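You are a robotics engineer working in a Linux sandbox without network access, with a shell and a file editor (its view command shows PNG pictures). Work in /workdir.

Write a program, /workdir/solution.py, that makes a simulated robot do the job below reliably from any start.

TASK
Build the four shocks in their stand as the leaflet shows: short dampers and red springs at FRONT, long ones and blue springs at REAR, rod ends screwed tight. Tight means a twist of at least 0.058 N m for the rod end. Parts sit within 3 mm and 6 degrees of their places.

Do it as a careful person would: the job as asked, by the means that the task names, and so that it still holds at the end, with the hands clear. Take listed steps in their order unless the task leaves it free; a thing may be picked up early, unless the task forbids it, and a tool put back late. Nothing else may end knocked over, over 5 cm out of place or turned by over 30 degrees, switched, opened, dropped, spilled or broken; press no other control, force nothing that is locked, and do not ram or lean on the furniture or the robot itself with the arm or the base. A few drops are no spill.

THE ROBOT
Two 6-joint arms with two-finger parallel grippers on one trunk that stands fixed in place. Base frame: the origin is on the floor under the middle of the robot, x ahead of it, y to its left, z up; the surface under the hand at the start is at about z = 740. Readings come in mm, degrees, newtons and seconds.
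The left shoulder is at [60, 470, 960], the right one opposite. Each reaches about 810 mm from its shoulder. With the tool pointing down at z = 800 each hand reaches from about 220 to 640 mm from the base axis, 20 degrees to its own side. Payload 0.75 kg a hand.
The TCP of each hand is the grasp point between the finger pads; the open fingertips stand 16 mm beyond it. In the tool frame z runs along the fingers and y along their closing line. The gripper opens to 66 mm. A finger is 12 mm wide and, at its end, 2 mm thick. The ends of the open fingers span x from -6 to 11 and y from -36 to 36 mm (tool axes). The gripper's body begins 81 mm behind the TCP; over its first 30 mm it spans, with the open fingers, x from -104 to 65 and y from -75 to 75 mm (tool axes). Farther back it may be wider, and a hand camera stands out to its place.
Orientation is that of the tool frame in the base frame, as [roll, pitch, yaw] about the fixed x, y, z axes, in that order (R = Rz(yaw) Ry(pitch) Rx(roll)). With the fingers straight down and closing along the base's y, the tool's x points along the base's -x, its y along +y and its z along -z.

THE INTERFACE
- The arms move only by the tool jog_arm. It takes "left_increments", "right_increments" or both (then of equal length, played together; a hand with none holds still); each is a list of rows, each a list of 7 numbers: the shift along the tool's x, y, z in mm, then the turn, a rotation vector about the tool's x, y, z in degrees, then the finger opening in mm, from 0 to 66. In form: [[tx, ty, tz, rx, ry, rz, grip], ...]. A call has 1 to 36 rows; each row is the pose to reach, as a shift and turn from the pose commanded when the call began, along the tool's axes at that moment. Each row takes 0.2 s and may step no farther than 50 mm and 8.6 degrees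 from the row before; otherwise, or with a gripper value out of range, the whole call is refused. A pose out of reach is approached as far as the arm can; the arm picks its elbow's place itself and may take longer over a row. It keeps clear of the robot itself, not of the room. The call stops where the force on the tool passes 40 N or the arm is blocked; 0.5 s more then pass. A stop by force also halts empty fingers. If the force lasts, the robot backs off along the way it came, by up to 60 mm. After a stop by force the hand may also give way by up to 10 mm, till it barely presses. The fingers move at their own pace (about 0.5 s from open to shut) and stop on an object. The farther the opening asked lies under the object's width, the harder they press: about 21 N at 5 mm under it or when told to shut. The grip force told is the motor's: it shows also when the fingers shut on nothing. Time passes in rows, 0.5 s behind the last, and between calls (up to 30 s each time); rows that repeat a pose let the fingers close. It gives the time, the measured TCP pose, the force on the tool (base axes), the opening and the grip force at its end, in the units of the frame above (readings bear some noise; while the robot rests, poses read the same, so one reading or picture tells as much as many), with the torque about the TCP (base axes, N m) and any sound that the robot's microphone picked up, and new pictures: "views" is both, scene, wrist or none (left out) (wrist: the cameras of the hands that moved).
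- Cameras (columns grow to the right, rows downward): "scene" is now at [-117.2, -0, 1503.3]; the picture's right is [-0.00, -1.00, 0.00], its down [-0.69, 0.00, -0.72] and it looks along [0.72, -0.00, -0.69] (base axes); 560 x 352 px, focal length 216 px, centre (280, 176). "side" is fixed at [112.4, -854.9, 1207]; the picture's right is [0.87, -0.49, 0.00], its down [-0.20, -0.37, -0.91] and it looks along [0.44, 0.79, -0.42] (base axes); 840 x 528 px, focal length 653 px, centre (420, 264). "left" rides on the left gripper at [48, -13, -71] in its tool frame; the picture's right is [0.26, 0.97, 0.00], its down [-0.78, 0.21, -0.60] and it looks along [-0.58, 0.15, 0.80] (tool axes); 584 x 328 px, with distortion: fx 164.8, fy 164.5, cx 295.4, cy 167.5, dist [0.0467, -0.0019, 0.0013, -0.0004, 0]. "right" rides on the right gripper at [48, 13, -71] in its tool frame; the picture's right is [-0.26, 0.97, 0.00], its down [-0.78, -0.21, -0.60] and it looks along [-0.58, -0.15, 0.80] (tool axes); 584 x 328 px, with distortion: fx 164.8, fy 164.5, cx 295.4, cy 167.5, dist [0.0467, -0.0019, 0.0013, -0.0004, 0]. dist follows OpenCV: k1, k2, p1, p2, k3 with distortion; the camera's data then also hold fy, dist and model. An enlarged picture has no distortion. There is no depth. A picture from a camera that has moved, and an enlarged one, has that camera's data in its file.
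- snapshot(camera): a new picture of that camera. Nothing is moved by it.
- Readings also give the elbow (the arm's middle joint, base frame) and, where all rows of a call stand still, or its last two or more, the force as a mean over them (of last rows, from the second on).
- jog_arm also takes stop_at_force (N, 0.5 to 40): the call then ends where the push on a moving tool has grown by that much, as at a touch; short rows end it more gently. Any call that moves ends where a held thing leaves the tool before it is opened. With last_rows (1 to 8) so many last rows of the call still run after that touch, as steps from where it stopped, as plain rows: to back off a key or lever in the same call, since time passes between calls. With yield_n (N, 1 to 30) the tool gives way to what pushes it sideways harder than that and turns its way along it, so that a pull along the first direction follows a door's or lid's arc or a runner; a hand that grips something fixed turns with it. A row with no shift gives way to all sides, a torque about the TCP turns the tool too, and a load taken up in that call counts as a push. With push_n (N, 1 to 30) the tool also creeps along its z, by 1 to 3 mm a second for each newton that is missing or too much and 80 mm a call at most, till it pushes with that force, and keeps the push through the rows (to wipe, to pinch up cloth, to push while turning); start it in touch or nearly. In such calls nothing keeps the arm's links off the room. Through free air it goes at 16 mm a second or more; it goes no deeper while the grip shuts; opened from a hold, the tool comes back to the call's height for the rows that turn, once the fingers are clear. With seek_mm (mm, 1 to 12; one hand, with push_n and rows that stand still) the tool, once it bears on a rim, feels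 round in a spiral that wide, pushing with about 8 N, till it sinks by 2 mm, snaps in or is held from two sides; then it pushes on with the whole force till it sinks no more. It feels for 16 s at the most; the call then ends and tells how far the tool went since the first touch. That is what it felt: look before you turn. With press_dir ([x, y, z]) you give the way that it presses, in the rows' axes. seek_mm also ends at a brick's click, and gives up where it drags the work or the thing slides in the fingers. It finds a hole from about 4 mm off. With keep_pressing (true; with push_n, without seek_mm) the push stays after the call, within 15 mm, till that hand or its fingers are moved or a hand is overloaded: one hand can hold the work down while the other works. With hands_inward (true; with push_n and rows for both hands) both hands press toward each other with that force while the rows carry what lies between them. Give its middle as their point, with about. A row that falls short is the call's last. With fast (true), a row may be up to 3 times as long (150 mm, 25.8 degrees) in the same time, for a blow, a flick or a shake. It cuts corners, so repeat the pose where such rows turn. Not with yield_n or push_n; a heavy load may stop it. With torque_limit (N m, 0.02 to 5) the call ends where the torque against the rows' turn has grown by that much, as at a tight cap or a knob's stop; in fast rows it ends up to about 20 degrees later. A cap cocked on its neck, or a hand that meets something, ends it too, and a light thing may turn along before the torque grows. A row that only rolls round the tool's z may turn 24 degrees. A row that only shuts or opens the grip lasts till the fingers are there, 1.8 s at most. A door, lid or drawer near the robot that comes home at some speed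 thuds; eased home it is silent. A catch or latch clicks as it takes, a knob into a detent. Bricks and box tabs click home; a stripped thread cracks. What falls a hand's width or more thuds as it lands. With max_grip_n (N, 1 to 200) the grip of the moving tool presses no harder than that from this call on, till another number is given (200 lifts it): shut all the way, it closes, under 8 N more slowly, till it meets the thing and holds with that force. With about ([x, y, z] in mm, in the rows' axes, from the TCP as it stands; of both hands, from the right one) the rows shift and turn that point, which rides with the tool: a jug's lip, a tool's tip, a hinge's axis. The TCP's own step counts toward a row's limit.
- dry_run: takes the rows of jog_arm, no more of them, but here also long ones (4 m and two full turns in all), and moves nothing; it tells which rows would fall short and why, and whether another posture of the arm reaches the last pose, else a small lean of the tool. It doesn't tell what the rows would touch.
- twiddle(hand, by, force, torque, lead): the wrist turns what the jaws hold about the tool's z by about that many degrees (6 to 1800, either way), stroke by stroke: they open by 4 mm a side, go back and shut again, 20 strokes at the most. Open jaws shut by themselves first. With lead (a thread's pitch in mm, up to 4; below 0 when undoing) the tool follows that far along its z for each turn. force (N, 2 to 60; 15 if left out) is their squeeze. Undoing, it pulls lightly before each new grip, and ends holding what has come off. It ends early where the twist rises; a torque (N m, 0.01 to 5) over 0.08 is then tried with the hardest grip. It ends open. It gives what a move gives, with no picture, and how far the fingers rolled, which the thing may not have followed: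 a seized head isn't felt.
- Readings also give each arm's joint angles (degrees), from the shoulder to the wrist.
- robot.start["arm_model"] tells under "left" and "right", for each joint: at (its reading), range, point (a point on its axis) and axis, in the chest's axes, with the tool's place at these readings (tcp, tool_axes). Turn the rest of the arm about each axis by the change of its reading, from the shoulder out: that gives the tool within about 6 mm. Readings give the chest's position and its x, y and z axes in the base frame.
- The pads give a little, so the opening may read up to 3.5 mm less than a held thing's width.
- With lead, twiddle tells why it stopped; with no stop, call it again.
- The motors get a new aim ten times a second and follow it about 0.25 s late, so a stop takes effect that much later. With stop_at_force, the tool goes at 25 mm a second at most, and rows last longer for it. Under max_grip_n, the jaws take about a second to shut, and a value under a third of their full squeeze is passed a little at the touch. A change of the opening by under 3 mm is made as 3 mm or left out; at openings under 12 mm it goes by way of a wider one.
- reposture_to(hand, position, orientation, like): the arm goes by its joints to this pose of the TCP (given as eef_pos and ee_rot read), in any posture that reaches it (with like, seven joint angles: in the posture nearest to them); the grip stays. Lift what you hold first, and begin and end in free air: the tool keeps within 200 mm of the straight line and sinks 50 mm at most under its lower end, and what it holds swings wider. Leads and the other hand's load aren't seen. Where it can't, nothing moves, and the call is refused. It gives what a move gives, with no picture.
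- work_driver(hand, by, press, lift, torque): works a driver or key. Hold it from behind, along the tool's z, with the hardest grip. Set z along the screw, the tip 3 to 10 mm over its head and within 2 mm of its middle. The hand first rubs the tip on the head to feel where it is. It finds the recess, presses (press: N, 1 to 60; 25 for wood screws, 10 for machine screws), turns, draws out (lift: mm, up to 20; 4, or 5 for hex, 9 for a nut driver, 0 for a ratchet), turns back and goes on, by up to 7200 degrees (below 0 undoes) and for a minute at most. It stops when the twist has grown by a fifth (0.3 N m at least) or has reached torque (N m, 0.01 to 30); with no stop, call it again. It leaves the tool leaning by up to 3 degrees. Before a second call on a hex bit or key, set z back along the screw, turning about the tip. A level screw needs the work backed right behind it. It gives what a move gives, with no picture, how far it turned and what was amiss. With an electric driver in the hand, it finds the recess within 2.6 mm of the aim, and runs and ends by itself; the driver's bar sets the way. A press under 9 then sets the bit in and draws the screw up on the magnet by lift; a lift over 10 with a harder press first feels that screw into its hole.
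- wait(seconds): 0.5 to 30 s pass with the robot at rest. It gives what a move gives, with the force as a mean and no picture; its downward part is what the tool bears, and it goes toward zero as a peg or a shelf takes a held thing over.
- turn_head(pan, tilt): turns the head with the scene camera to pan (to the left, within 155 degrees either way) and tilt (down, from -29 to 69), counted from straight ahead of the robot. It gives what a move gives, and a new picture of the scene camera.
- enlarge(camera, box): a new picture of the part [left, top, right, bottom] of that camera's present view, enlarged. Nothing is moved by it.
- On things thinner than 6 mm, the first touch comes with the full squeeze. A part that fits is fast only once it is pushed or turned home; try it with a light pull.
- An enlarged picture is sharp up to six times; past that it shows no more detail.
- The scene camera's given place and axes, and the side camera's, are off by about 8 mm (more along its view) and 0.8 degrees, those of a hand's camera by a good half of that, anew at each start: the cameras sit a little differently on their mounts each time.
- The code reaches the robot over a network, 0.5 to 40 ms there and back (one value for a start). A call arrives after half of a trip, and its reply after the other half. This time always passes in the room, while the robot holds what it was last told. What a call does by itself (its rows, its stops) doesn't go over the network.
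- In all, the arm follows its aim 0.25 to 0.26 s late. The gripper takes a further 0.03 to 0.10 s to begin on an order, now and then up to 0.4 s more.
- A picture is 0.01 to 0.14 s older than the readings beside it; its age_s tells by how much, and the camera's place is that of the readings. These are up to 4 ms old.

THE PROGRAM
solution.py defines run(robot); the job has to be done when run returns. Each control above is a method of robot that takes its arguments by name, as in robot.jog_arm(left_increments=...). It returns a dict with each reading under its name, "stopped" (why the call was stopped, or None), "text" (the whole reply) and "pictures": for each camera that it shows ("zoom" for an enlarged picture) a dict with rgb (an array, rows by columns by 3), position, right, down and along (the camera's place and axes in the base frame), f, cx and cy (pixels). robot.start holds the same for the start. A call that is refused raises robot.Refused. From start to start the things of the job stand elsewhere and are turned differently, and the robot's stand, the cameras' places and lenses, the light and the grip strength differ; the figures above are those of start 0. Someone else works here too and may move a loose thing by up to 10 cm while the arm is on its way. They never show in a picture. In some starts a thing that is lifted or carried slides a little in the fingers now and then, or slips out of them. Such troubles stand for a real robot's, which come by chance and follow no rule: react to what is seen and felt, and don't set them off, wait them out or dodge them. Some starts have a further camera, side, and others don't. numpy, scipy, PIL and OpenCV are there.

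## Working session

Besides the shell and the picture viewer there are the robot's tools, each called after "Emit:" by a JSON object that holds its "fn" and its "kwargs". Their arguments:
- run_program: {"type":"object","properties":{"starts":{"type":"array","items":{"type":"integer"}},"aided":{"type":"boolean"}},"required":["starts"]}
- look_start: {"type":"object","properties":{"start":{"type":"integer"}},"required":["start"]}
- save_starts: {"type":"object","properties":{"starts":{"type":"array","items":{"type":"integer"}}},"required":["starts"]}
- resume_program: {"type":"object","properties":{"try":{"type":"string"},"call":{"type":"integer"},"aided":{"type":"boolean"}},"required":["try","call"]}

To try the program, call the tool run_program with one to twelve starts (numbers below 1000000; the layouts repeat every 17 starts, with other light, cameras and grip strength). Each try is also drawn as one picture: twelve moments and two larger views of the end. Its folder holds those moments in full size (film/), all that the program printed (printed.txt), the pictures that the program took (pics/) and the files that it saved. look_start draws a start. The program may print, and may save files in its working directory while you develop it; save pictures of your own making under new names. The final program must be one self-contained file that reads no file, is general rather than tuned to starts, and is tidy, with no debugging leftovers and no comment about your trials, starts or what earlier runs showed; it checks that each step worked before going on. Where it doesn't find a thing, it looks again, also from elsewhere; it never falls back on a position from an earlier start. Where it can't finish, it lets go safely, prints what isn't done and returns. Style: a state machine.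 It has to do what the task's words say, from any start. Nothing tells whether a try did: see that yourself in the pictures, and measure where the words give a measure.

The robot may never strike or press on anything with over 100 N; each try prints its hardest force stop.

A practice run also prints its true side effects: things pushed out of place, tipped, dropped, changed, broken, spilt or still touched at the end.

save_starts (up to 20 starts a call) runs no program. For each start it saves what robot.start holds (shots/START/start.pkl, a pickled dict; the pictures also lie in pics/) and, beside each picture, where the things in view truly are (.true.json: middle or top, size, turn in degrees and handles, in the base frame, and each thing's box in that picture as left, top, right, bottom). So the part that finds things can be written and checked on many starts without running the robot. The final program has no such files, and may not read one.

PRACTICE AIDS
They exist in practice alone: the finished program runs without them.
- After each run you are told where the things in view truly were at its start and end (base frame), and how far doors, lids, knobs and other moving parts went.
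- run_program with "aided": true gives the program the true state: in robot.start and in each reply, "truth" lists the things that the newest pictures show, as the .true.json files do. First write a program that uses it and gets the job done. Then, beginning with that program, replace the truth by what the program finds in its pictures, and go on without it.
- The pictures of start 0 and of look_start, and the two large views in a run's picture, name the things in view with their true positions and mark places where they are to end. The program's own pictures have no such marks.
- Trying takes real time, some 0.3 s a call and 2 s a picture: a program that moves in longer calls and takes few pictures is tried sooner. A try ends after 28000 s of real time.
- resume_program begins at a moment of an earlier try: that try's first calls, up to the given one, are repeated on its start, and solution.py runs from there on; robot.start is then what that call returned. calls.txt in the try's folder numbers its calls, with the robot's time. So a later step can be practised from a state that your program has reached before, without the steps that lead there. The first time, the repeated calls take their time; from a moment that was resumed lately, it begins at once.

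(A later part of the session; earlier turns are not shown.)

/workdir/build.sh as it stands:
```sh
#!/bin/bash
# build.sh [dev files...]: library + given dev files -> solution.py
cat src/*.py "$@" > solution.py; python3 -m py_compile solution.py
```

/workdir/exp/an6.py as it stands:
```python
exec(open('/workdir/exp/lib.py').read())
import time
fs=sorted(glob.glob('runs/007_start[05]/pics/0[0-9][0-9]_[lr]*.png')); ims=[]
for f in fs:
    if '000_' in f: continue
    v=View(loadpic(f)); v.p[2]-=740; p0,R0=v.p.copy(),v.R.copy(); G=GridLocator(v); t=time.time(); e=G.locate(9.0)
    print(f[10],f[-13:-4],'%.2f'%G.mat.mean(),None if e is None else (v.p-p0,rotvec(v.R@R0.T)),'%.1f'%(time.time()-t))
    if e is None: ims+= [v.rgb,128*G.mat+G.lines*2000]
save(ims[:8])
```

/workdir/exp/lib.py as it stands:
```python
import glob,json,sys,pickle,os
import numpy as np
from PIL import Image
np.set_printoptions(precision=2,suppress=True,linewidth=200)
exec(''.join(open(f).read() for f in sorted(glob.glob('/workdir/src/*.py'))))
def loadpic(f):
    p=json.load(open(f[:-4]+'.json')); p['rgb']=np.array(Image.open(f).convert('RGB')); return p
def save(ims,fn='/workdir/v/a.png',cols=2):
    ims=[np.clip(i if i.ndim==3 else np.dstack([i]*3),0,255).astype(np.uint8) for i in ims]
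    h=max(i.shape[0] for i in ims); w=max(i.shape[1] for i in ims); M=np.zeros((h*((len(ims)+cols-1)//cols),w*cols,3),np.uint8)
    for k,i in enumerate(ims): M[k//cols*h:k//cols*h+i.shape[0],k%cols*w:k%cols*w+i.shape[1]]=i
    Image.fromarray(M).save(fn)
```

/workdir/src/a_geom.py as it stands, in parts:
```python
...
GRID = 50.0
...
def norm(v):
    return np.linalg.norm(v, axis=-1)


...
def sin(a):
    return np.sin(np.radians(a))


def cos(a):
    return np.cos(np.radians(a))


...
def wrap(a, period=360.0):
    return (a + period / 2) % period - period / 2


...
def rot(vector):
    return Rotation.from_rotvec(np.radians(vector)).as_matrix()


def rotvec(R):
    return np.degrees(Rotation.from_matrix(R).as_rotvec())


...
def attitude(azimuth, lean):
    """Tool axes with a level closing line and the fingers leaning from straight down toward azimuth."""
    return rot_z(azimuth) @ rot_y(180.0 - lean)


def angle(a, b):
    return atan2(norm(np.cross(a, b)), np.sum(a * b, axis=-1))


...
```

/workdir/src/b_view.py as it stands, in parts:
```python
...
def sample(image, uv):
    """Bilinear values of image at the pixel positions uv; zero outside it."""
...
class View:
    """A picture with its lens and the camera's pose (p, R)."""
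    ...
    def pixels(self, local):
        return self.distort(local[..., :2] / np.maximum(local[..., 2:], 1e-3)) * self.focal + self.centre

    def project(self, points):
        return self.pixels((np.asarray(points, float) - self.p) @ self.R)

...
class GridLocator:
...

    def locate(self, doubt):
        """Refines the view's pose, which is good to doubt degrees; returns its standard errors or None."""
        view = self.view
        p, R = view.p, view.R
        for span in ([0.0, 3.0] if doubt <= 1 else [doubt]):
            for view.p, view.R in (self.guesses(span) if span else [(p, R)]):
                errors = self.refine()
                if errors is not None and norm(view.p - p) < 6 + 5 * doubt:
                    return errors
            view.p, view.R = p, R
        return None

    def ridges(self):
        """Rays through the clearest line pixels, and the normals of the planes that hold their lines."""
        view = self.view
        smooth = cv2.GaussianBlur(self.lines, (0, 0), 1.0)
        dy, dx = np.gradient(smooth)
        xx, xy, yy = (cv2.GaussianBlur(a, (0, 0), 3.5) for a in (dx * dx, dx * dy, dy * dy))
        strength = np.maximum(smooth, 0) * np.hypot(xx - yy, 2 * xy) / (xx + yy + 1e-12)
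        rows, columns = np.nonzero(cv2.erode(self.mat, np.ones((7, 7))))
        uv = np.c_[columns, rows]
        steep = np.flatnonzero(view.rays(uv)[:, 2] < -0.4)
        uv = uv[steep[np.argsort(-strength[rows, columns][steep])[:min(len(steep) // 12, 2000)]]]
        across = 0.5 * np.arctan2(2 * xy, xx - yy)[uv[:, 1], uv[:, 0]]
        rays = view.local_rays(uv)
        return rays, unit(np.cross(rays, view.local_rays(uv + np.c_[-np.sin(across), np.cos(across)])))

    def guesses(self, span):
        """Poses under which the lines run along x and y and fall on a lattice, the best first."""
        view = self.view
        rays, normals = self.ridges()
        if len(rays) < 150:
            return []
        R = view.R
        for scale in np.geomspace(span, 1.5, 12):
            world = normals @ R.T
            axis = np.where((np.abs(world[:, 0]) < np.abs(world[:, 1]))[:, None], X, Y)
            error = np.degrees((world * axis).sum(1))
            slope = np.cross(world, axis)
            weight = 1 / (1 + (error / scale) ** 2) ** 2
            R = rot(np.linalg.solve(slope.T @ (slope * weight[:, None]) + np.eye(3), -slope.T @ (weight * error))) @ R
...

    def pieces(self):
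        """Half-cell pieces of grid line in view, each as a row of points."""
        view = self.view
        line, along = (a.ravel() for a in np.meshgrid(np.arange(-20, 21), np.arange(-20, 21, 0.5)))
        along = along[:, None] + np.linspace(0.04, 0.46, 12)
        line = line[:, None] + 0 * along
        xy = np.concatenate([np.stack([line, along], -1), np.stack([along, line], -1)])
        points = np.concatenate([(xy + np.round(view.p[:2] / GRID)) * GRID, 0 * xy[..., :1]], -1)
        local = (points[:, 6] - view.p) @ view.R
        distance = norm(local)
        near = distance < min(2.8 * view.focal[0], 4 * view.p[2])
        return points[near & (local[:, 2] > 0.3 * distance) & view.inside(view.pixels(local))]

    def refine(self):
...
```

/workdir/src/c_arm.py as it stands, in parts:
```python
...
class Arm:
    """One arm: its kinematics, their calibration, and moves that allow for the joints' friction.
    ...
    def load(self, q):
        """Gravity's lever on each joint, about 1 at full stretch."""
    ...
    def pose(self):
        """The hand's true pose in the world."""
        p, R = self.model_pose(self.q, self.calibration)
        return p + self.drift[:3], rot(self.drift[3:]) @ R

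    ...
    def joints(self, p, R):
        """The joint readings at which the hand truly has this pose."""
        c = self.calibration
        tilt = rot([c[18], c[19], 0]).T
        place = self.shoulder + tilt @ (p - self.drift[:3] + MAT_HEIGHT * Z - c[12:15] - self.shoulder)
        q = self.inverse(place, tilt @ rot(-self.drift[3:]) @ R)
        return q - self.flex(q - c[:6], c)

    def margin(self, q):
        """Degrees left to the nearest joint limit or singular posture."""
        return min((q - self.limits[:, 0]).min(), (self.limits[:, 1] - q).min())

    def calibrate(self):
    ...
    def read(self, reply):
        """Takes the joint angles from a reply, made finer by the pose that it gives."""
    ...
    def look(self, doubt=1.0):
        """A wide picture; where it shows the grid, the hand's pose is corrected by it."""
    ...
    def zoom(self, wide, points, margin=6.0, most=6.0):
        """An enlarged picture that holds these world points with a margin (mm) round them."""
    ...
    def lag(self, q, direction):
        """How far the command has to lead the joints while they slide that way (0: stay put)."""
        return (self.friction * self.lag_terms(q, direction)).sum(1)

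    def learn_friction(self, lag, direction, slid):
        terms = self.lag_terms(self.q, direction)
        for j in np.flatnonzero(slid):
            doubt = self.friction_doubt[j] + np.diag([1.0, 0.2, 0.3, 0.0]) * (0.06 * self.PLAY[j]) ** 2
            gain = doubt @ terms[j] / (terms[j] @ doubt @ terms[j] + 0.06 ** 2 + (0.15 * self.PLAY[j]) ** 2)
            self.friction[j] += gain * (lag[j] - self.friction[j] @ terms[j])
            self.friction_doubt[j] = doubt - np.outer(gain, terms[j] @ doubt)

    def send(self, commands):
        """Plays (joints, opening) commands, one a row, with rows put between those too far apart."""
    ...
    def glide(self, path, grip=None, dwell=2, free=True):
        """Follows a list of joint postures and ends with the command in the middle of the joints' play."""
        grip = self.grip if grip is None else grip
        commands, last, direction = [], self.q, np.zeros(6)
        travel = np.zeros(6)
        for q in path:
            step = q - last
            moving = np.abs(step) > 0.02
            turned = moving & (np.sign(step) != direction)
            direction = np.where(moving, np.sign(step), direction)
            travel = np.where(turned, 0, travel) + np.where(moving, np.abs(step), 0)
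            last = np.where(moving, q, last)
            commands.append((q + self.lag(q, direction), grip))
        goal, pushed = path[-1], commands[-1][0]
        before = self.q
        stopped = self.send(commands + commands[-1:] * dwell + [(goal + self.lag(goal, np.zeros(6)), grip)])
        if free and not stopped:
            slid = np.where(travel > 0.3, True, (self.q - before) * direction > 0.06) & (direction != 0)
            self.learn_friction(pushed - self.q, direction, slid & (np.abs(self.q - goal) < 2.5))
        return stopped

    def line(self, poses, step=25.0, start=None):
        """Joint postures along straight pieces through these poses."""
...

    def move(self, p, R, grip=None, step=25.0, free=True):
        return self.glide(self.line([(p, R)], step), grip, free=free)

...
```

```bash
cd /workdir && python3 - <<'E'
s=open('src/b_view.py').read()
a=s.index('    def locate(self, doubt):'); b=s.index('    def pieces(self):')
new='''    def locate(self, doubt):
        """Refines the view's pose, which is good to doubt degrees; returns its standard errors or None."""
        view = self.view
        p, R = view.p, view.R
        for span in ([0.0, 3.0] if doubt <= 1 else [doubt]):
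            for view.p, view.R in (self.guesses(span) if span else [(p, R)]):
                errors = self.refine()
                view.p = np.r_[p[:2] + wrap(view.p[:2] - p[:2], GRID), view.p[2]]
                if errors is not None and norm(rotvec(view.R @ R.T)) < 1.5 + 1.5 * span:
                    return errors
            view.p, view.R = p, R
        return None

    def line_rays(self):
        """Rays through the clearest line pixels."""
        smooth = cv2.GaussianBlur(self.lines, (0, 0), 1.0)
        dy, dx = np.gradient(smooth)
        xx, xy, yy = (cv2.GaussianBlur(a, (0, 0), 3.5) for a in (dx * dx, dx * dy, dy * dy))
        strength = np.maximum(smooth, 0) * np.hypot(xx - yy, 2 * xy) / (xx + yy + 1e-12)
        rows, columns = np.nonzero(cv2.erode(self.mat, np.ones((7, 7))))
        rays = self.view.rays(np.c_[columns, rows])
        steep = np.flatnonzero(rays[:, 2] < -0.5)
        best = steep[np.argsort(-strength[rows, columns][steep])[:min(len(steep) // 15, 2000)]]
        return rays[best[::len(best) // 500 + 1]]

    def guesses(self, span):
        """Poses under which the line pixels fall on a lattice, the best first."""
        view, rays = self.view, self.line_rays()
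        if len(rays) < 100:
            return []
        tilts, yaws = (1.2 * np.arange(-n, n + 1) for n in (int(span / 1.6 + 1), int(span / 1.1 + 1)))
        turns = rot(np.stack(np.meshgrid(tilts, tilts, yaws), -1).reshape(-1, 3))
        seen = (turns @ rays.T).astype(np.float32)
        flat = seen[:, :2] / -seen[:, 2:]
        found = []
        for height in view.p[2] + np.arange(-4 - 1.6 * span, 6 + 1.6 * span, 4.0):
            phase = flat * np.float32(height * 2 * np.pi / GRID)
            waves = np.cos(phase).sum(2) + 1j * np.sin(phase).sum(2)
            score = np.sqrt(np.abs(waves)).sum(1)
            k = score.argmax()
            xy = view.p[:2] + wrap(-np.angle(waves[k]) / (2 * np.pi) * GRID - view.p[:2], GRID)
            found.append((score[k], np.r_[xy, height], turns[k] @ view.R))
        return [item[1:] for item in sorted(found, key=lambda item: -item[0])[:3]]

'''
open('src/b_view.py','w').write(s[:a]+new+s[b:])
E
python3 exp/an6.py 2>&1 | cut -c1-150
```

```text
t 005_right 0.53 (array([-4.35, -3.86,  3.75]), array([-1.22, -1.25,  3.93])) 0.2
t 008_right 0.34 (array([-6.45,  6.8 ,  3.14]), array([-1.59, -1.43,  3.88])) 0.1
t 012_right 0.38 (array([ 5.68, -2.38,  5.86]), array([-1.32, -0.96,  3.89])) 0.1
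t 014_right 0.42 (array([-2.63, -4.1 ,  2.7 ]), array([-0.44, -1.83,  3.54])) 0.1
t 017_right 0.30 (array([-5.13, -3.68, -0.21]), array([-1.48, -2.54,  3.5 ])) 0.1
t 019_right 0.28 (array([ 0.56, -5.24, -0.2 ]), array([-1.27, -2.31,  3.45])) 0.1
t 022_right 0.37 (array([-8.72,  2.53,  1.26]), array([-1.95, -1.12,  4.03])) 0.1
t 024_right 0.39 (array([-7.04, -2.39,  1.15]), array([-2.53, -0.98,  3.79])) 0.1
t 027_right 0.52 (array([-4.32, -2.53,  4.99]), array([-0.94, -0.79,  3.55])) 0.1
t /031_left 0.49 (array([ 3.08, -1.82, -1.15]), array([-0.93, -0.11,  3.99])) 0.1
t /033_left 0.31 (array([ 1.41,  3.25, -0.46]), array([-0.51, -0.05,  3.95])) 0.1
t /037_left 0.38 (array([-4.32,  2.65, -1.13]), array([-0.57,  0.31,  3.97])) 0.1
t /040_left 0.19 (array([-3.57,  2.75, -0.03]), array([-0.58,  0.63,  3.94])) 0.1
t /044_left 0.05 None 0.1
t /048_left 0.13 (array([-2.11,  2.12,  0.85]), array([ 0.02, -0.85,  3.7 ])) 0.1
t /051_left 0.14 (array([-3.77,  2.46,  0.51]), array([ 0.6 , -0.51,  3.59])) 0.1
t /053_left 0.14 (array([-3.72,  2.38,  0.67]), array([ 0.66, -0.46,  3.57])) 0.1
t /055_left 0.14 (array([-3.33,  2.37,  0.58]), array([ 0.71, -0.36,  3.56])) 0.1
t 060_right 0.44 (array([-4.74, -3.96,  1.51]), array([-1.58, -1.96,  3.76])) 0.1
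t 005_right 0.42 (array([ 9.04,  6.65, -5.32]), array([-2.33, -2.38,  1.22])) 0.1
t 008_right 0.30 (array([ 3.08, -5.2 , -5.95]), array([-2.49, -2.47,  1.21])) 0.1
t 012_right 0.40 (array([-2.53, 12.32, -2.28]), array([-2.37, -2.17,  1.12])) 0.1
t 015_right 0.43 (array([ 3.4 , 13.6 , -6.22]), array([-0.98, -3.44,  0.53])) 0.1
t 017_right 0.27 (array([ 1.42, 15.53,  1.36]), array([-0.6 , -2.26,  1.45])) 0.1
t 020_right 0.26 (array([-2.94, 14.48, -0.74]), array([-2.29, -1.57,  1.14])) 0.1
t 022_right 0.31 (array([9.6 , 5.49, 2.56]), array([-0.75, -2.54,  2.18])) 0.1
t 025_right 0.32 (array([9.09, 6.63, 0.45]), array([-2.25, -0.98,  1.55])) 0.1
t 027_right 0.44 (array([ 6.12,  4.69, -8.78]), array([-3.8 , -1.55,  1.06])) 0.1
t /031_left 0.54 (array([ 5.16, -1.25,  7.99]), array([-2.53,  4.15,  8.84])) 0.2
t /034_left 0.32 (array([10.33,  5.75,  7.23]), array([-3.06,  3.14,  8.97])) 0.1
t /037_left 0.41 (array([ 4.14, 11.7 ,  2.39]), array([-2.51,  2.51,  8.95])) 0.1
t /040_left 0.21 (array([3.93, 8.32, 1.98]), array([-2.01,  3.2 ,  8.64])) 0.1
t /044_left 0.05 None 0.1
t /049_left 0.13 (array([8.4 , 9.33, 5.19]), array([0.59, 1.08, 8.55])) 0.1
t /052_left 0.14 (array([6.87, 9.5 , 5.65]), array([0.89, 1.64, 8.22])) 0.1
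t /054_left 0.14 (array([8.49, 8.89, 5.79]), array([1.02, 2.09, 8.22])) 0.1
t /058_left 0.13 (array([8.39, 8.84, 6.65]), array([0.68, 2.18, 8.15])) 0.1
t 063_right 0.43 (array([ 6.12, 12.01, -2.11]), array([-1.49, -2.28,  1.25])) 0.1
```

```bash
cd /workdir && python3 - <<'E'
s=open('src/c_arm.py').read()
s=s.replace('''    def move(self, p, R, grip=None''','''    def sweep(self, q0, q1):
        """Postures along a straight line in the joints."""
        steps = int(max(np.abs(q1 - q0) / [3.5, 3.5, 4, 5, 5, 6.5])) + 1
        return [q0 + (q1 - q0) * k / steps for k in range(1, steps + 1)]

    def swing(self, p, R, grip=None):
        return self.glide(self.sweep(self.q, self.joints(p, R)), grip)

    def move(self, p, R, grip=None''')
s=s.replace('''            self.learn_friction(pushed - self.q, direction, slid & (np.abs(self.q - goal) < 2.5))''','''            if self.q[4] > 15:
                self.learn_friction(pushed - self.q, direction, slid & (np.abs(self.q - goal) < 2.5))''')
open('src/c_arm.py','w').write(s)
E
cat > dev/common.py <<'E'


import pickle,time
np.set_printoptions(precision=2,suppress=True,linewidth=200)
def calib(robot):
    arms=[Arm(robot,'right'),Arm(robot,'left')]
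    for A in arms: A.swing(np.array([250,-A.mirror*420,300.]),attitude(0,0))
    for A in arms:
        m=A.mirror; t=time.process_time()
        for k,(x,y,z,az,ln) in enumerate([(330,330,170,20,0),(330,330,170,-60,0),(330,330,170,100,0),(300,80,170,55,0),(400,50,180,50,35),(380,150,170,85,30),(400,300,170,-15,30),(430,420,170,10,25),(400,420,170,10,-20),(520,100,180,40,20),(250,420,300,0,0)]):
            A.swing(np.array([x,-m*y,z*1.]),attitude(m*az,ln))
            if k==10: break
            v=A.look(9.0 if len(A.sightings)<1 else 4.5 if len(A.sightings)<3 else 3.0)
            if v.errors is None: print('miss',k); continue
            A.sightings.append((A.q,v.p,v.R,v.errors)); r=A.calibrate()
        print(A.side,r.max(),A.calibration[12:15],time.process_time()-t)
    return arms
def park(A):
    p,R=A.pose()
    if p[2]<200: A.move(np.r_[p[:2],200],R)
    A.swing(np.array([250,-A.mirror*420,300.]),attitude(0,0))
def dump(v): return dict(v.__dict__,rgb=v.rgb.astype(np.uint8))
E
cat > dev/t2.py <<'E'
def run(robot):
    Rr,L=calib(robot); P={}
    def peek(A,name,target,az,ln,half,off=(25,0,55)):
        R=attitude(az,ln); t=np.array(target,float); p=t-R@np.array(off,float)
        q=A.joints(p,R)
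        if A.margin(q)<5: print(name,'unreachable',q); return
        p0,R0=A.pose()
        if p0[2]<190: A.move(np.r_[p0[:2],190],R0)
        A.swing(np.r_[p[:2],max(p[2],190)],R); A.move(p,R); w=A.look()
        P[name+'_w']=dump(w)
        for i,(dz,h) in enumerate(half): P[name+str(i)]=dump(A.zoom(w,[t+(dz+h)*Z,t+(dz-h)*Z],margin=h*0.3))
    peek(Rr,'cup',(305,-265,7),110,45,[(0,12)])
    peek(Rr,'cupb',(481,-481,7),-10,25,[(0,12)])
    peek(Rr,'lying',(579,-476,5),0,40,[(0,14)])
    peek(Rr,'lyingb',(579,-476,5),0,0,[(0,14)])
    peek(Rr,'peg',(549,-331,26),15,42,[(0,14),(0,40)])
    peek(Rr,'pegb',(549,-331,26),70,45,[(0,14),(0,40)])
    peek(Rr,'stand',(506,-70,22),45,10,[(0,14),(0,70)])
    peek(Rr,'standb',(506,-40,22),45,25,[(0,14),(0,90)],(30,0,100))
    park(Rr)
    peek(L,'damper',(596,287,75),-15,48,[(0,62),(30,14),(0,14),(-30,14),(-50,14)],(20,0,70))
    peek(L,'damperb',(596,239,125),-20,52,[(-50,62),(0,14),(-30,14)],(10,0,45))
    peek(L,'spring',(400,164,40),-80,45,[(0,40),(30,14)],(25,0,75))
    peek(L,'springr',(359,242,30),-80,35,[(0,32),(25,14)],(25,0,75))
    peek(L,'rack',(596,215,20),-25,15,[(0,60)],(30,0,150))
    # gripper carving
    p0,R0=L.pose(); L.move(np.r_[p0[:2],260],R0); L.swing(np.array([330,190,330.]),attitude(-80,30)); w=L.look()
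    C=[]
    for g in (66,20):
        for az,ln in [(0,0),(45,0),(90,0),(135,0),(-45,0),(-90,0),(30,40),(100,40)] if g==66 else [(0,0),(90,0),(30,40)]:
            Rr.swing(np.array([340,-40,110.]),attitude(az,ln),g); Rr.look(); p,R=Rr.pose()
            z1=L.zoom(w,[p+R@[0,0,16],p+R@[0,0,-200]],60); z2=L.zoom(w,[p+R@[0,0,16],p+R@[0,0,-60]],25)
            C.append((p,R,Rr.gap,dump(z1),dump(z2)))
    park(L)
    # creep
    rng=np.random.default_rng(0); LOG=[]; A=Rr
    for (x,y,z,az,ln) in [(510,-20,190,45,28),(420,-200,150,40,20)]:
        A.swing(np.array([x,y,z*1.]),attitude(az,ln))
        for k in range(24):
            q0=A.q; off=A.lag(q0,np.zeros(6))+rng.uniform(-0.8,0.8,6)*A.PLAY; n=[5,10,20][k%3]; t=A.reply['clock']
            A.send([(q0+off,A.grip)]*n+[(q0+A.lag(q0,np.zeros(6)),A.grip)])
            LOG.append((q0,off,A.lag(q0,np.zeros(6)),n,A.q,A.reply['clock']-t))
    pickle.dump((P,C,LOG),open('log.pkl','wb'))
    print(A.friction.T)
E
./build.sh dev/common.py dev/t2.py
```

```text
(no output)
```

Emit:
{"fn": "run_program", "kwargs": {"starts": [0]}}

```text
start 0: the program ran to its end; ended at 401 s after 195 calls; force stops 0; side effects: none; picture: runs/008_start0/film.png
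truly, at the start (base frame, mm): short damper middle [596.0, 191.0, 801.0], turned -100.0 degrees; red spring middle [484.0, 225.0, 769.0], turned -122.0 degrees; spring cup middle [481.0, -481.0, 747.0], turned -16.0 degrees; short damper middle [597.0, 287.0, 801.0], turned -93.0 degrees; red spring middle [359.0, 242.0, 769.0], turned -51.0 degrees; spring cup middle [553.0, -74.0, 747.0], turned 103.0 degrees; long damper middle [596.0, 239.0, 809.0], turned -86.0 degrees; blue spring middle [400.0, 164.0, 777.0], turned 67.0 degrees; spring cup middle [305.0, -265.0, 747.0], turned -77.0 degrees; long damper middle [595.0, 143.0, 809.0], turned -79.0 degrees; blue spring middle [509.0, 155.0, 777.0], turned 105.0 degrees; spring cup middle [447.0, -57.0, 747.0], turned -5.0 degrees; rod end middle [545.0, -289.0, 766.0], turned -97.0 degrees; rod end middle [549.0, -331.0, 766.0], turned -87.0 degrees; rod end middle [553.0, -372.0, 766.0], turned -77.0 degrees; rod end middle [579.0, -476.0, 745.0], turned -148.0 degrees
truly, at the end (base frame, mm): short damper middle [596.0, 191.0, 801.0], turned -100.0 degrees; red spring middle [484.0, 225.0, 769.0], turned -122.0 degrees; spring cup middle [481.0, -481.0, 747.0], turned -16.0 degrees; short damper middle [597.0, 287.0, 801.0], turned -93.0 degrees; red spring middle [359.0, 242.0, 769.0], turned -51.0 degrees; spring cup middle [553.0, -74.0, 747.0], turned 103.0 degrees; long damper middle [596.0, 239.0, 809.0], turned -86.0 degrees; blue spring middle [400.0, 164.0, 777.0], turned 67.0 degrees; spring cup middle [305.0, -265.0, 747.0], turned -77.0 degrees; long damper middle [595.0, 143.0, 809.0], turned -79.0 degrees; blue spring middle [509.0, 155.0, 777.0], turned 105.0 degrees; spring cup middle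 [447.0, -57.0, 747.0], turned -5.0 degrees; rod end middle [545.0, -289.0, 766.0], turned -97.0 degrees; rod end middle [549.0, -331.0, 766.0], turned -87.0 degrees; rod end middle [553.0, -372.0, 766.0], turned -77.0 degrees; rod end middle [579.0, -476.0, 745.0], turned -148.0 degrees
right 1.1683701042659203 [-1.49  1.38  1.21] 2.210580879
left 1.1313954179909296 [-2.29  1.1   0.67] 2.093369231
lying unreachable [  -1.83   39.7   103.38  166.67    3.7  -163.34]
peg unreachable [  15.23   35.12  107.73 -172.33    5.49  177.26]
damper unreachable [ -20.95   32.56  101.35  110.81    4.78 -110.6 ]
damperb unreachable [ -25.05   33.37   96.57  113.61    4.41 -112.51]
[[ 0.09  1.45 -0.19 -0.09 -0.15  0.08]
 [ 0.   -2.33  0.18 -0.03  0.15  0.  ]
 [-0.02  0.71  0.2  -0.04 -0.16  0.12]
 [ 0.    0.59 -0.03  0.06  0.11  0.  ]]
```

```bash
cd /workdir && cat >> exp/lib.py <<'E'
def undump(d):
    v=View.__new__(View); v.__dict__.update(d); v.rgb=v.rgb.astype(np.float32); return v
def label(im,t):
    im=np.clip(im,0,255).astype(np.uint8).copy(); cv2.putText(im,t,(3,14),0,0.45,(255,255,0),1); return im
E
cat > /tmp/a.py <<'E'
exec(open('/workdir/exp/lib.py').read())
P,C,LOG=pickle.load(open('runs/008_start0/log.pkl','rb'))
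ks=[k for k in P if not k.endswith('_w')]; print(ks)
save([label(P[k]['rgb'],k) for k in ks[:9]],cols=3)
for j in range(6):
    A=np.array([[ (l[1][j]-l[2][j])*l[3]*0.2, l[3]*0.2+0.7, 1] for l in LOG[:24]]); b=np.array([l[4][j]-l[0][j] for l in LOG[:24]])
    A2=np.array([[ (l[1][j]-l[2][j])*l[3]*0.2, l[3]*0.2+0.7, 1] for l in LOG[24:]]); b2=np.array([l[4][j]-l[0][j] for l in LOG[24:]])
    for A,b in ((A,b),(A2,b2)):
        x=np.linalg.lstsq(A,b,rcond=None)[0]; print(j,'tau %.1f'%(1/x[0]),'sag err %.2f'%(x[1]/x[0]),'res %.3f of %.3f'%((b-A@x).std(),b.std()),end=' | ')
    print()
E
python3 /tmp/a.py
```

```text
['cup0', 'cupb0', 'lyingb0', 'pegb0', 'pegb1', 'stand0', 'stand1', 'standb0', 'standb1', 'spring0', 'spring1', 'springr0', 'springr1', 'rack0']
0 tau 8.4 sag err 0.03 res 0.045 of 0.053 | 0 tau 9.3 sag err -0.04 res 0.074 of 0.077 | 
1 tau 56.7 sag err -0.36 res 0.032 of 0.040 | 1 tau 109.8 sag err -1.07 res 0.025 of 0.031 | 
2 tau 5.9 sag err -0.14 res 0.239 of 0.264 | 2 tau 9.1 sag err -0.17 res 0.099 of 0.130 | 
3 tau 17.1 sag err -0.06 res 0.112 of 0.114 | 3 tau -105.4 sag err -2.16 res 0.230 of 0.232 | 
4 tau 3.5 sag err 0.02 res 0.203 of 0.224 | 4 tau -26.2 sag err 1.38 res 0.128 of 0.142 | 
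5 tau 29.2 sag err -0.06 res 0.060 of 0.061 | 5 tau 2.3 sag err -0.07 res 0.284 of 0.303 | 
```

View /workdir/v/a.png

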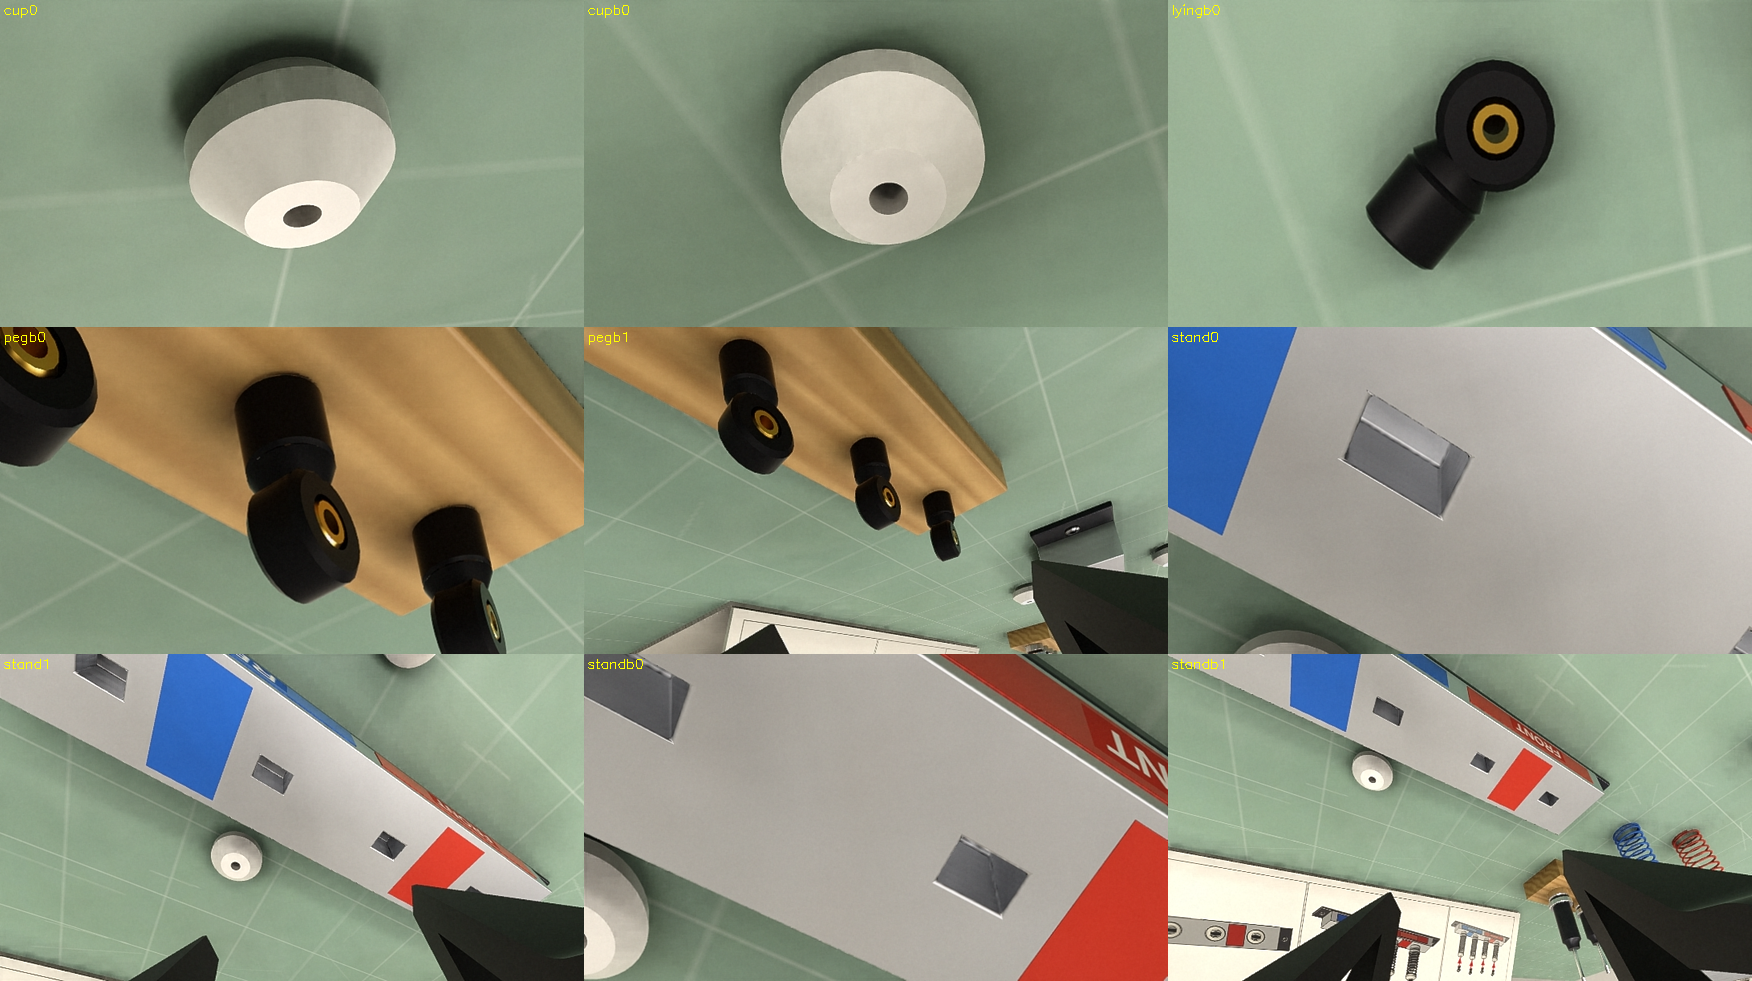

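```bash
cd /workdir && cat > /tmp/a.py <<'E'
exec(open('/workdir/exp/lib.py').read())
P,C,LOG=pickle.load(open('runs/008_start0/log.pkl','rb'))
ks=[k for k in P if not k.endswith('_w')]
save([label(P[k]['rgb'],k) for k in ks[9:]]+[C[0][3]['rgb'],C[2][3]['rgb'],C[0][4]['rgb'],C[2][4]['rgb']],cols=3)
E
python3 /tmp/a.py
```

```text
(no output)
```

View /workdir/v/a.png

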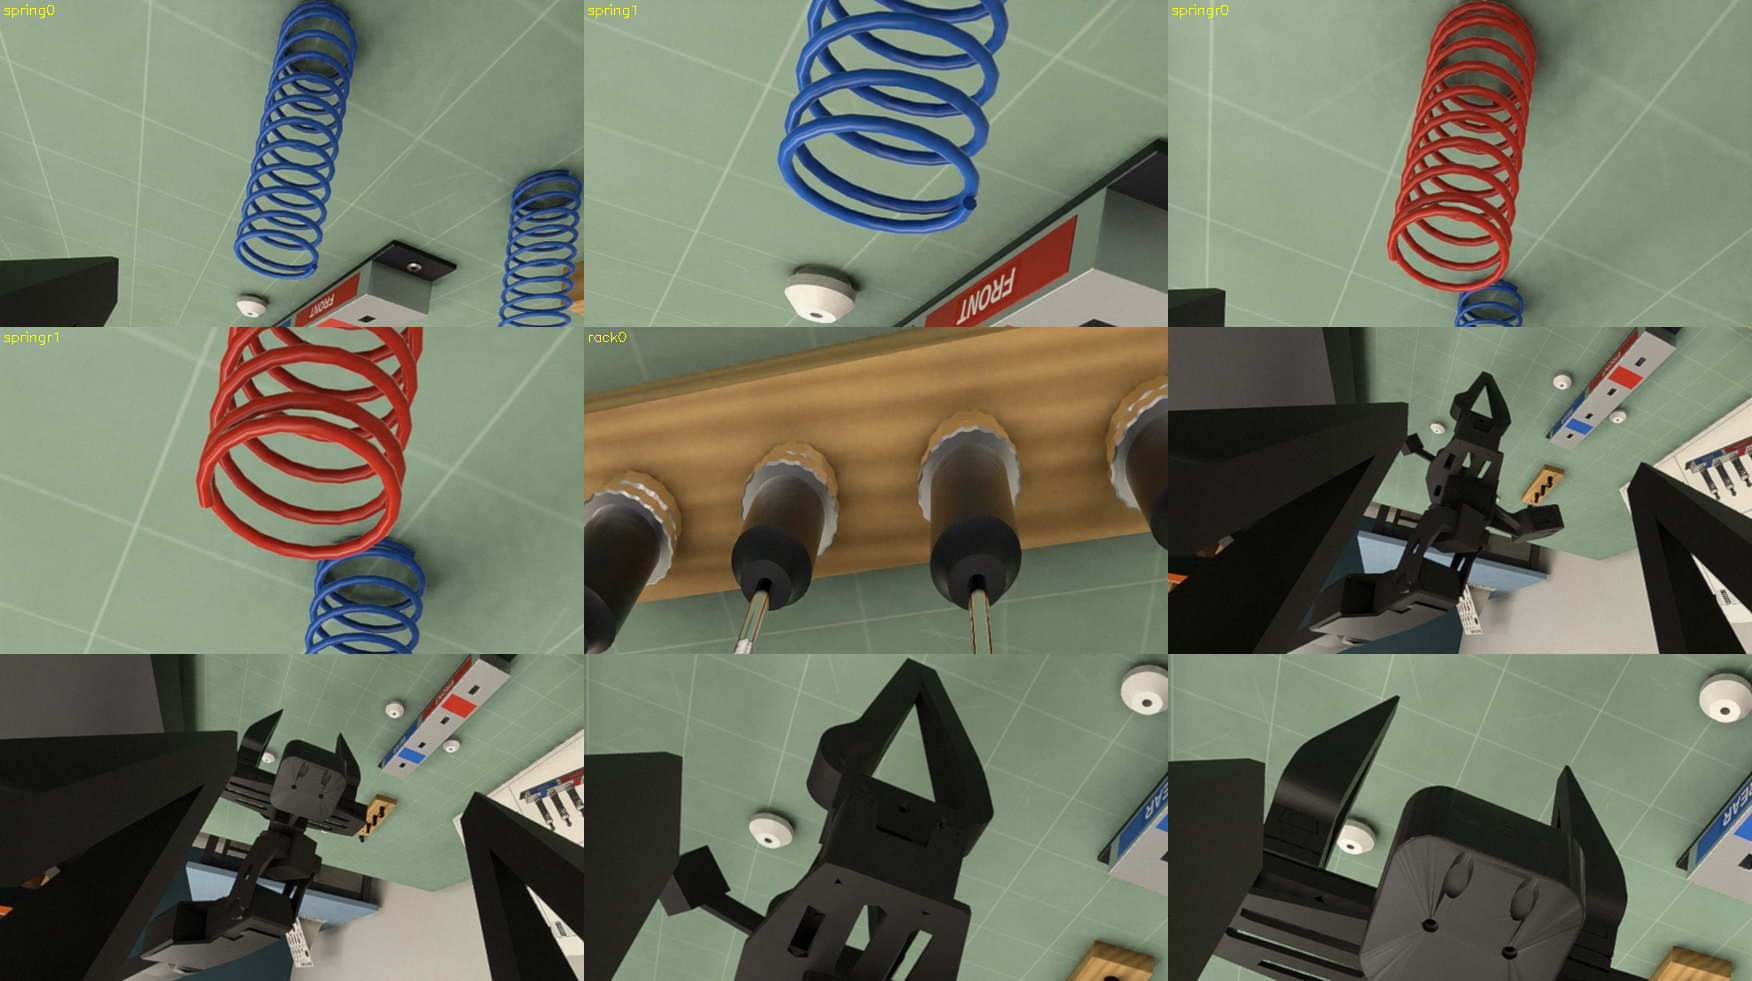

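```bash
cd /workdir && cat > exp/carve.py <<'E'
exec(open('/workdir/exp/lib.py').read())
P,C,LOG=pickle.load(open('runs/008_start0/log.pkl','rb'))
xs=np.arange(-150,90,2.);ys=np.arange(-90,91,2.);zs=np.arange(-260,24,2.)
G=np.stack(np.meshgrid(xs,ys,zs,indexing='ij'),-1); keep=np.ones(G.shape[:3],bool)
for p,R,g,z1,z2 in C:
    if g<50: continue
    for z in (z1,z2):
        v=undump(z); s=v.rgb; free=((s.max(2)>125)|((s[...,1]-s[...,0]>12)&(s[...,1]>60))).astype(np.float32)
        idx=np.nonzero(keep); uv=v.project(G[idx]@R.T+p); keep[idx]=sample(free,uv)<0.9
def im(m,a,b):
    I=cv2.resize(m.astype(np.uint8)*200,None,fx=6,fy=6,interpolation=0); I=np.dstack([I]*3)
    for k,x in enumerate(a):
        if x%20==0: cv2.line(I,(0,k*6+3),(I.shape[1],k*6+3),(255,0,0),1); cv2.putText(I,'%d'%x,(0,k*6),0,.4,(255,255,0))
    for k,x in enumerate(b):
        if x%20==0: cv2.line(I,(k*6+3,0),(k*6+3,I.shape[0]),(255,0,0),1); cv2.putText(I,'%d'%x,(k*6+4,10),0,.4,(255,255,0))
    return I
save([im(keep.any(1),xs,zs),im(keep.any(0),ys,zs)])
for z in (16,12,8,4,0,-10,-20,-30,-40,-50,-60):
    k=np.argmin(abs(zs-z)); m=keep[:,:,k]&(abs(xs)<40)[:,None]
    if m.any(): i,j=np.nonzero(m&(ys>0)); i2,j2=np.nonzero(m&(ys<0)); print(z,[(xs[a].min(),xs[a].max(),ys[b].min(),ys[b].max()) for a,b in((i,j),(i2,j2)) if len(a)].__repr__().replace('np.float64',''))
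E
python3 exp/carve.py
```

```text
16 [((-2.0), (8.0), (34.0), (34.0)), ((0.0), (8.0), (-34.0), (-34.0))]
12 [((-4.0), (8.0), (34.0), (36.0)), ((-4.0), (8.0), (-36.0), (-34.0))]
8 [((-6.0), (10.0), (34.0), (38.0)), ((-6.0), (10.0), (-38.0), (-34.0))]
4 [((-8.0), (10.0), (34.0), (40.0)), ((-8.0), (10.0), (-40.0), (-34.0))]
0 [((-8.0), (12.0), (34.0), (42.0)), ((-10.0), (12.0), (-42.0), (-36.0))]
-10 [((-14.0), (14.0), (36.0), (48.0)), ((-14.0), (16.0), (-46.0), (-36.0))]
-20 [((-18.0), (18.0), (36.0), (52.0)), ((-18.0), (16.0), (-52.0), (-38.0))]
-30 [((-22.0), (24.0), (36.0), (56.0)), ((-22.0), (18.0), (-56.0), (-38.0))]
-40 [((-28.0), (26.0), (36.0), (62.0)), ((-26.0), (24.0), (-60.0), (-38.0))]
-50 [((-26.0), (26.0), (38.0), (62.0)), ((-26.0), (38.0), (-60.0), (-40.0))]
-60 [((-32.0), (26.0), (2.0), (64.0)), ((-28.0), (30.0), (-64.0), (-40.0))]
```

View /workdir/v/a.png

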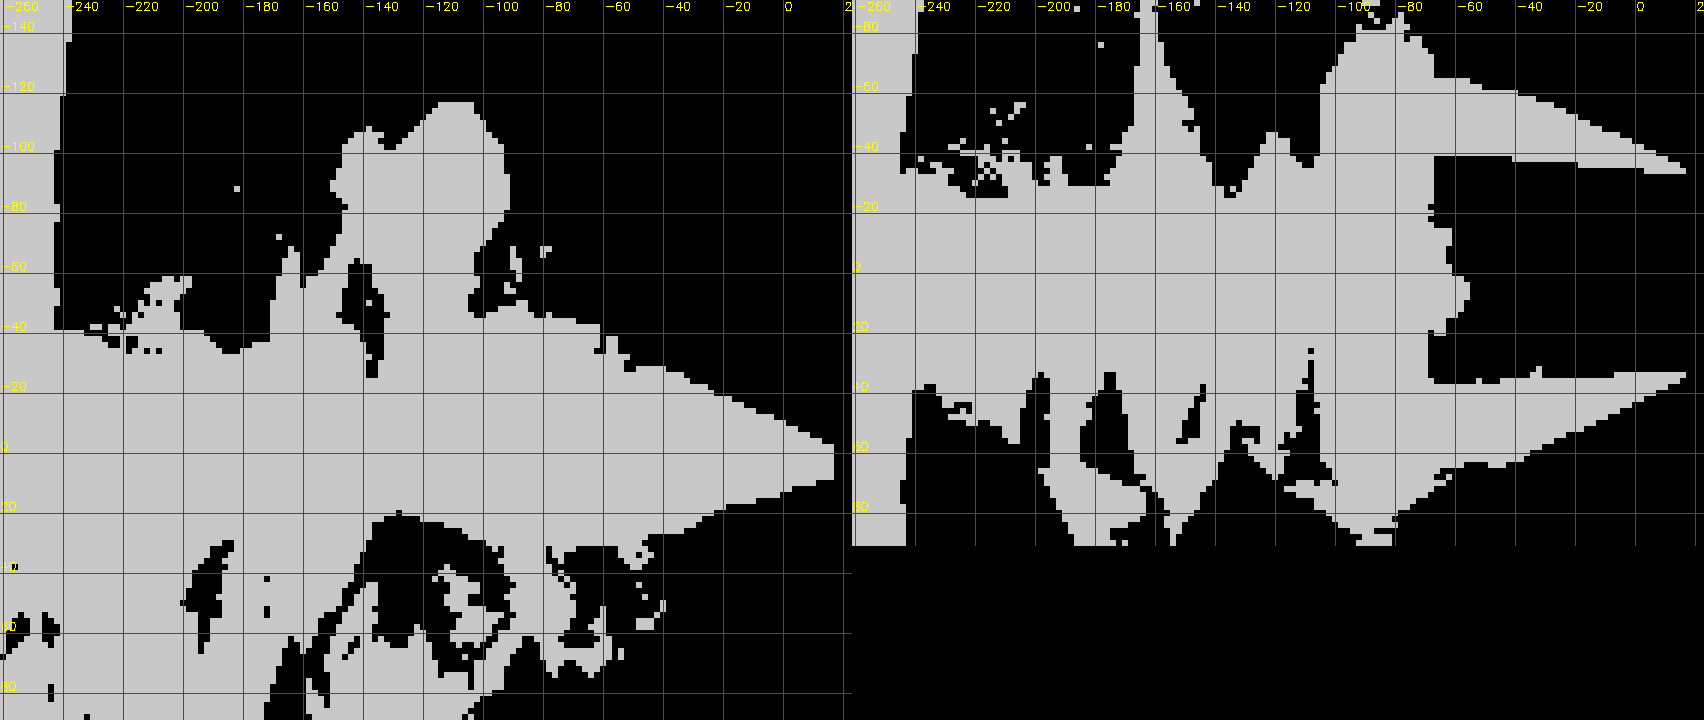

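```bash
cd /workdir && cat > /tmp/a.py <<'E'
exec(open('/workdir/exp/lib.py').read())
P,C,LOG=pickle.load(open('runs/008_start0/log.pkl','rb'))
ims=[]
for j in range(6):
    I=np.full((300,400,3),255,np.uint8); sx=180/np.abs([l[1][j] for l in LOG]).max(); sy=250
    cv2.line(I,(0,150),(400,150),(0,0,0)); cv2.line(I,(200,0),(200,300),(0,0,0))
    for k,l in enumerate(LOG): cv2.circle(I,(int(200+sx*l[1][j]),int(150-sy*(l[4][j]-l[0][j]))),{5:2,10:3,20:5}[l[3]],(255,0,0) if k<24 else (0,0,255),1)
    cv2.putText(I,'j%d xmax %.2f ymax 0.6 relax %.2f %.2f'%(j,200/sx,LOG[0][2][j],LOG[30][2][j]),(3,12),0,.4,(0,0,0)); ims.append(I)
save(ims,cols=3)
print(LOG[0][0],LOG[30][0])
E
python3 /tmp/a.py
```

```text
[44.31 52.62 44.39  2.39 55.39  2.01] [35.13 24.88 98.06  8.72 37.39 -7.06]
```

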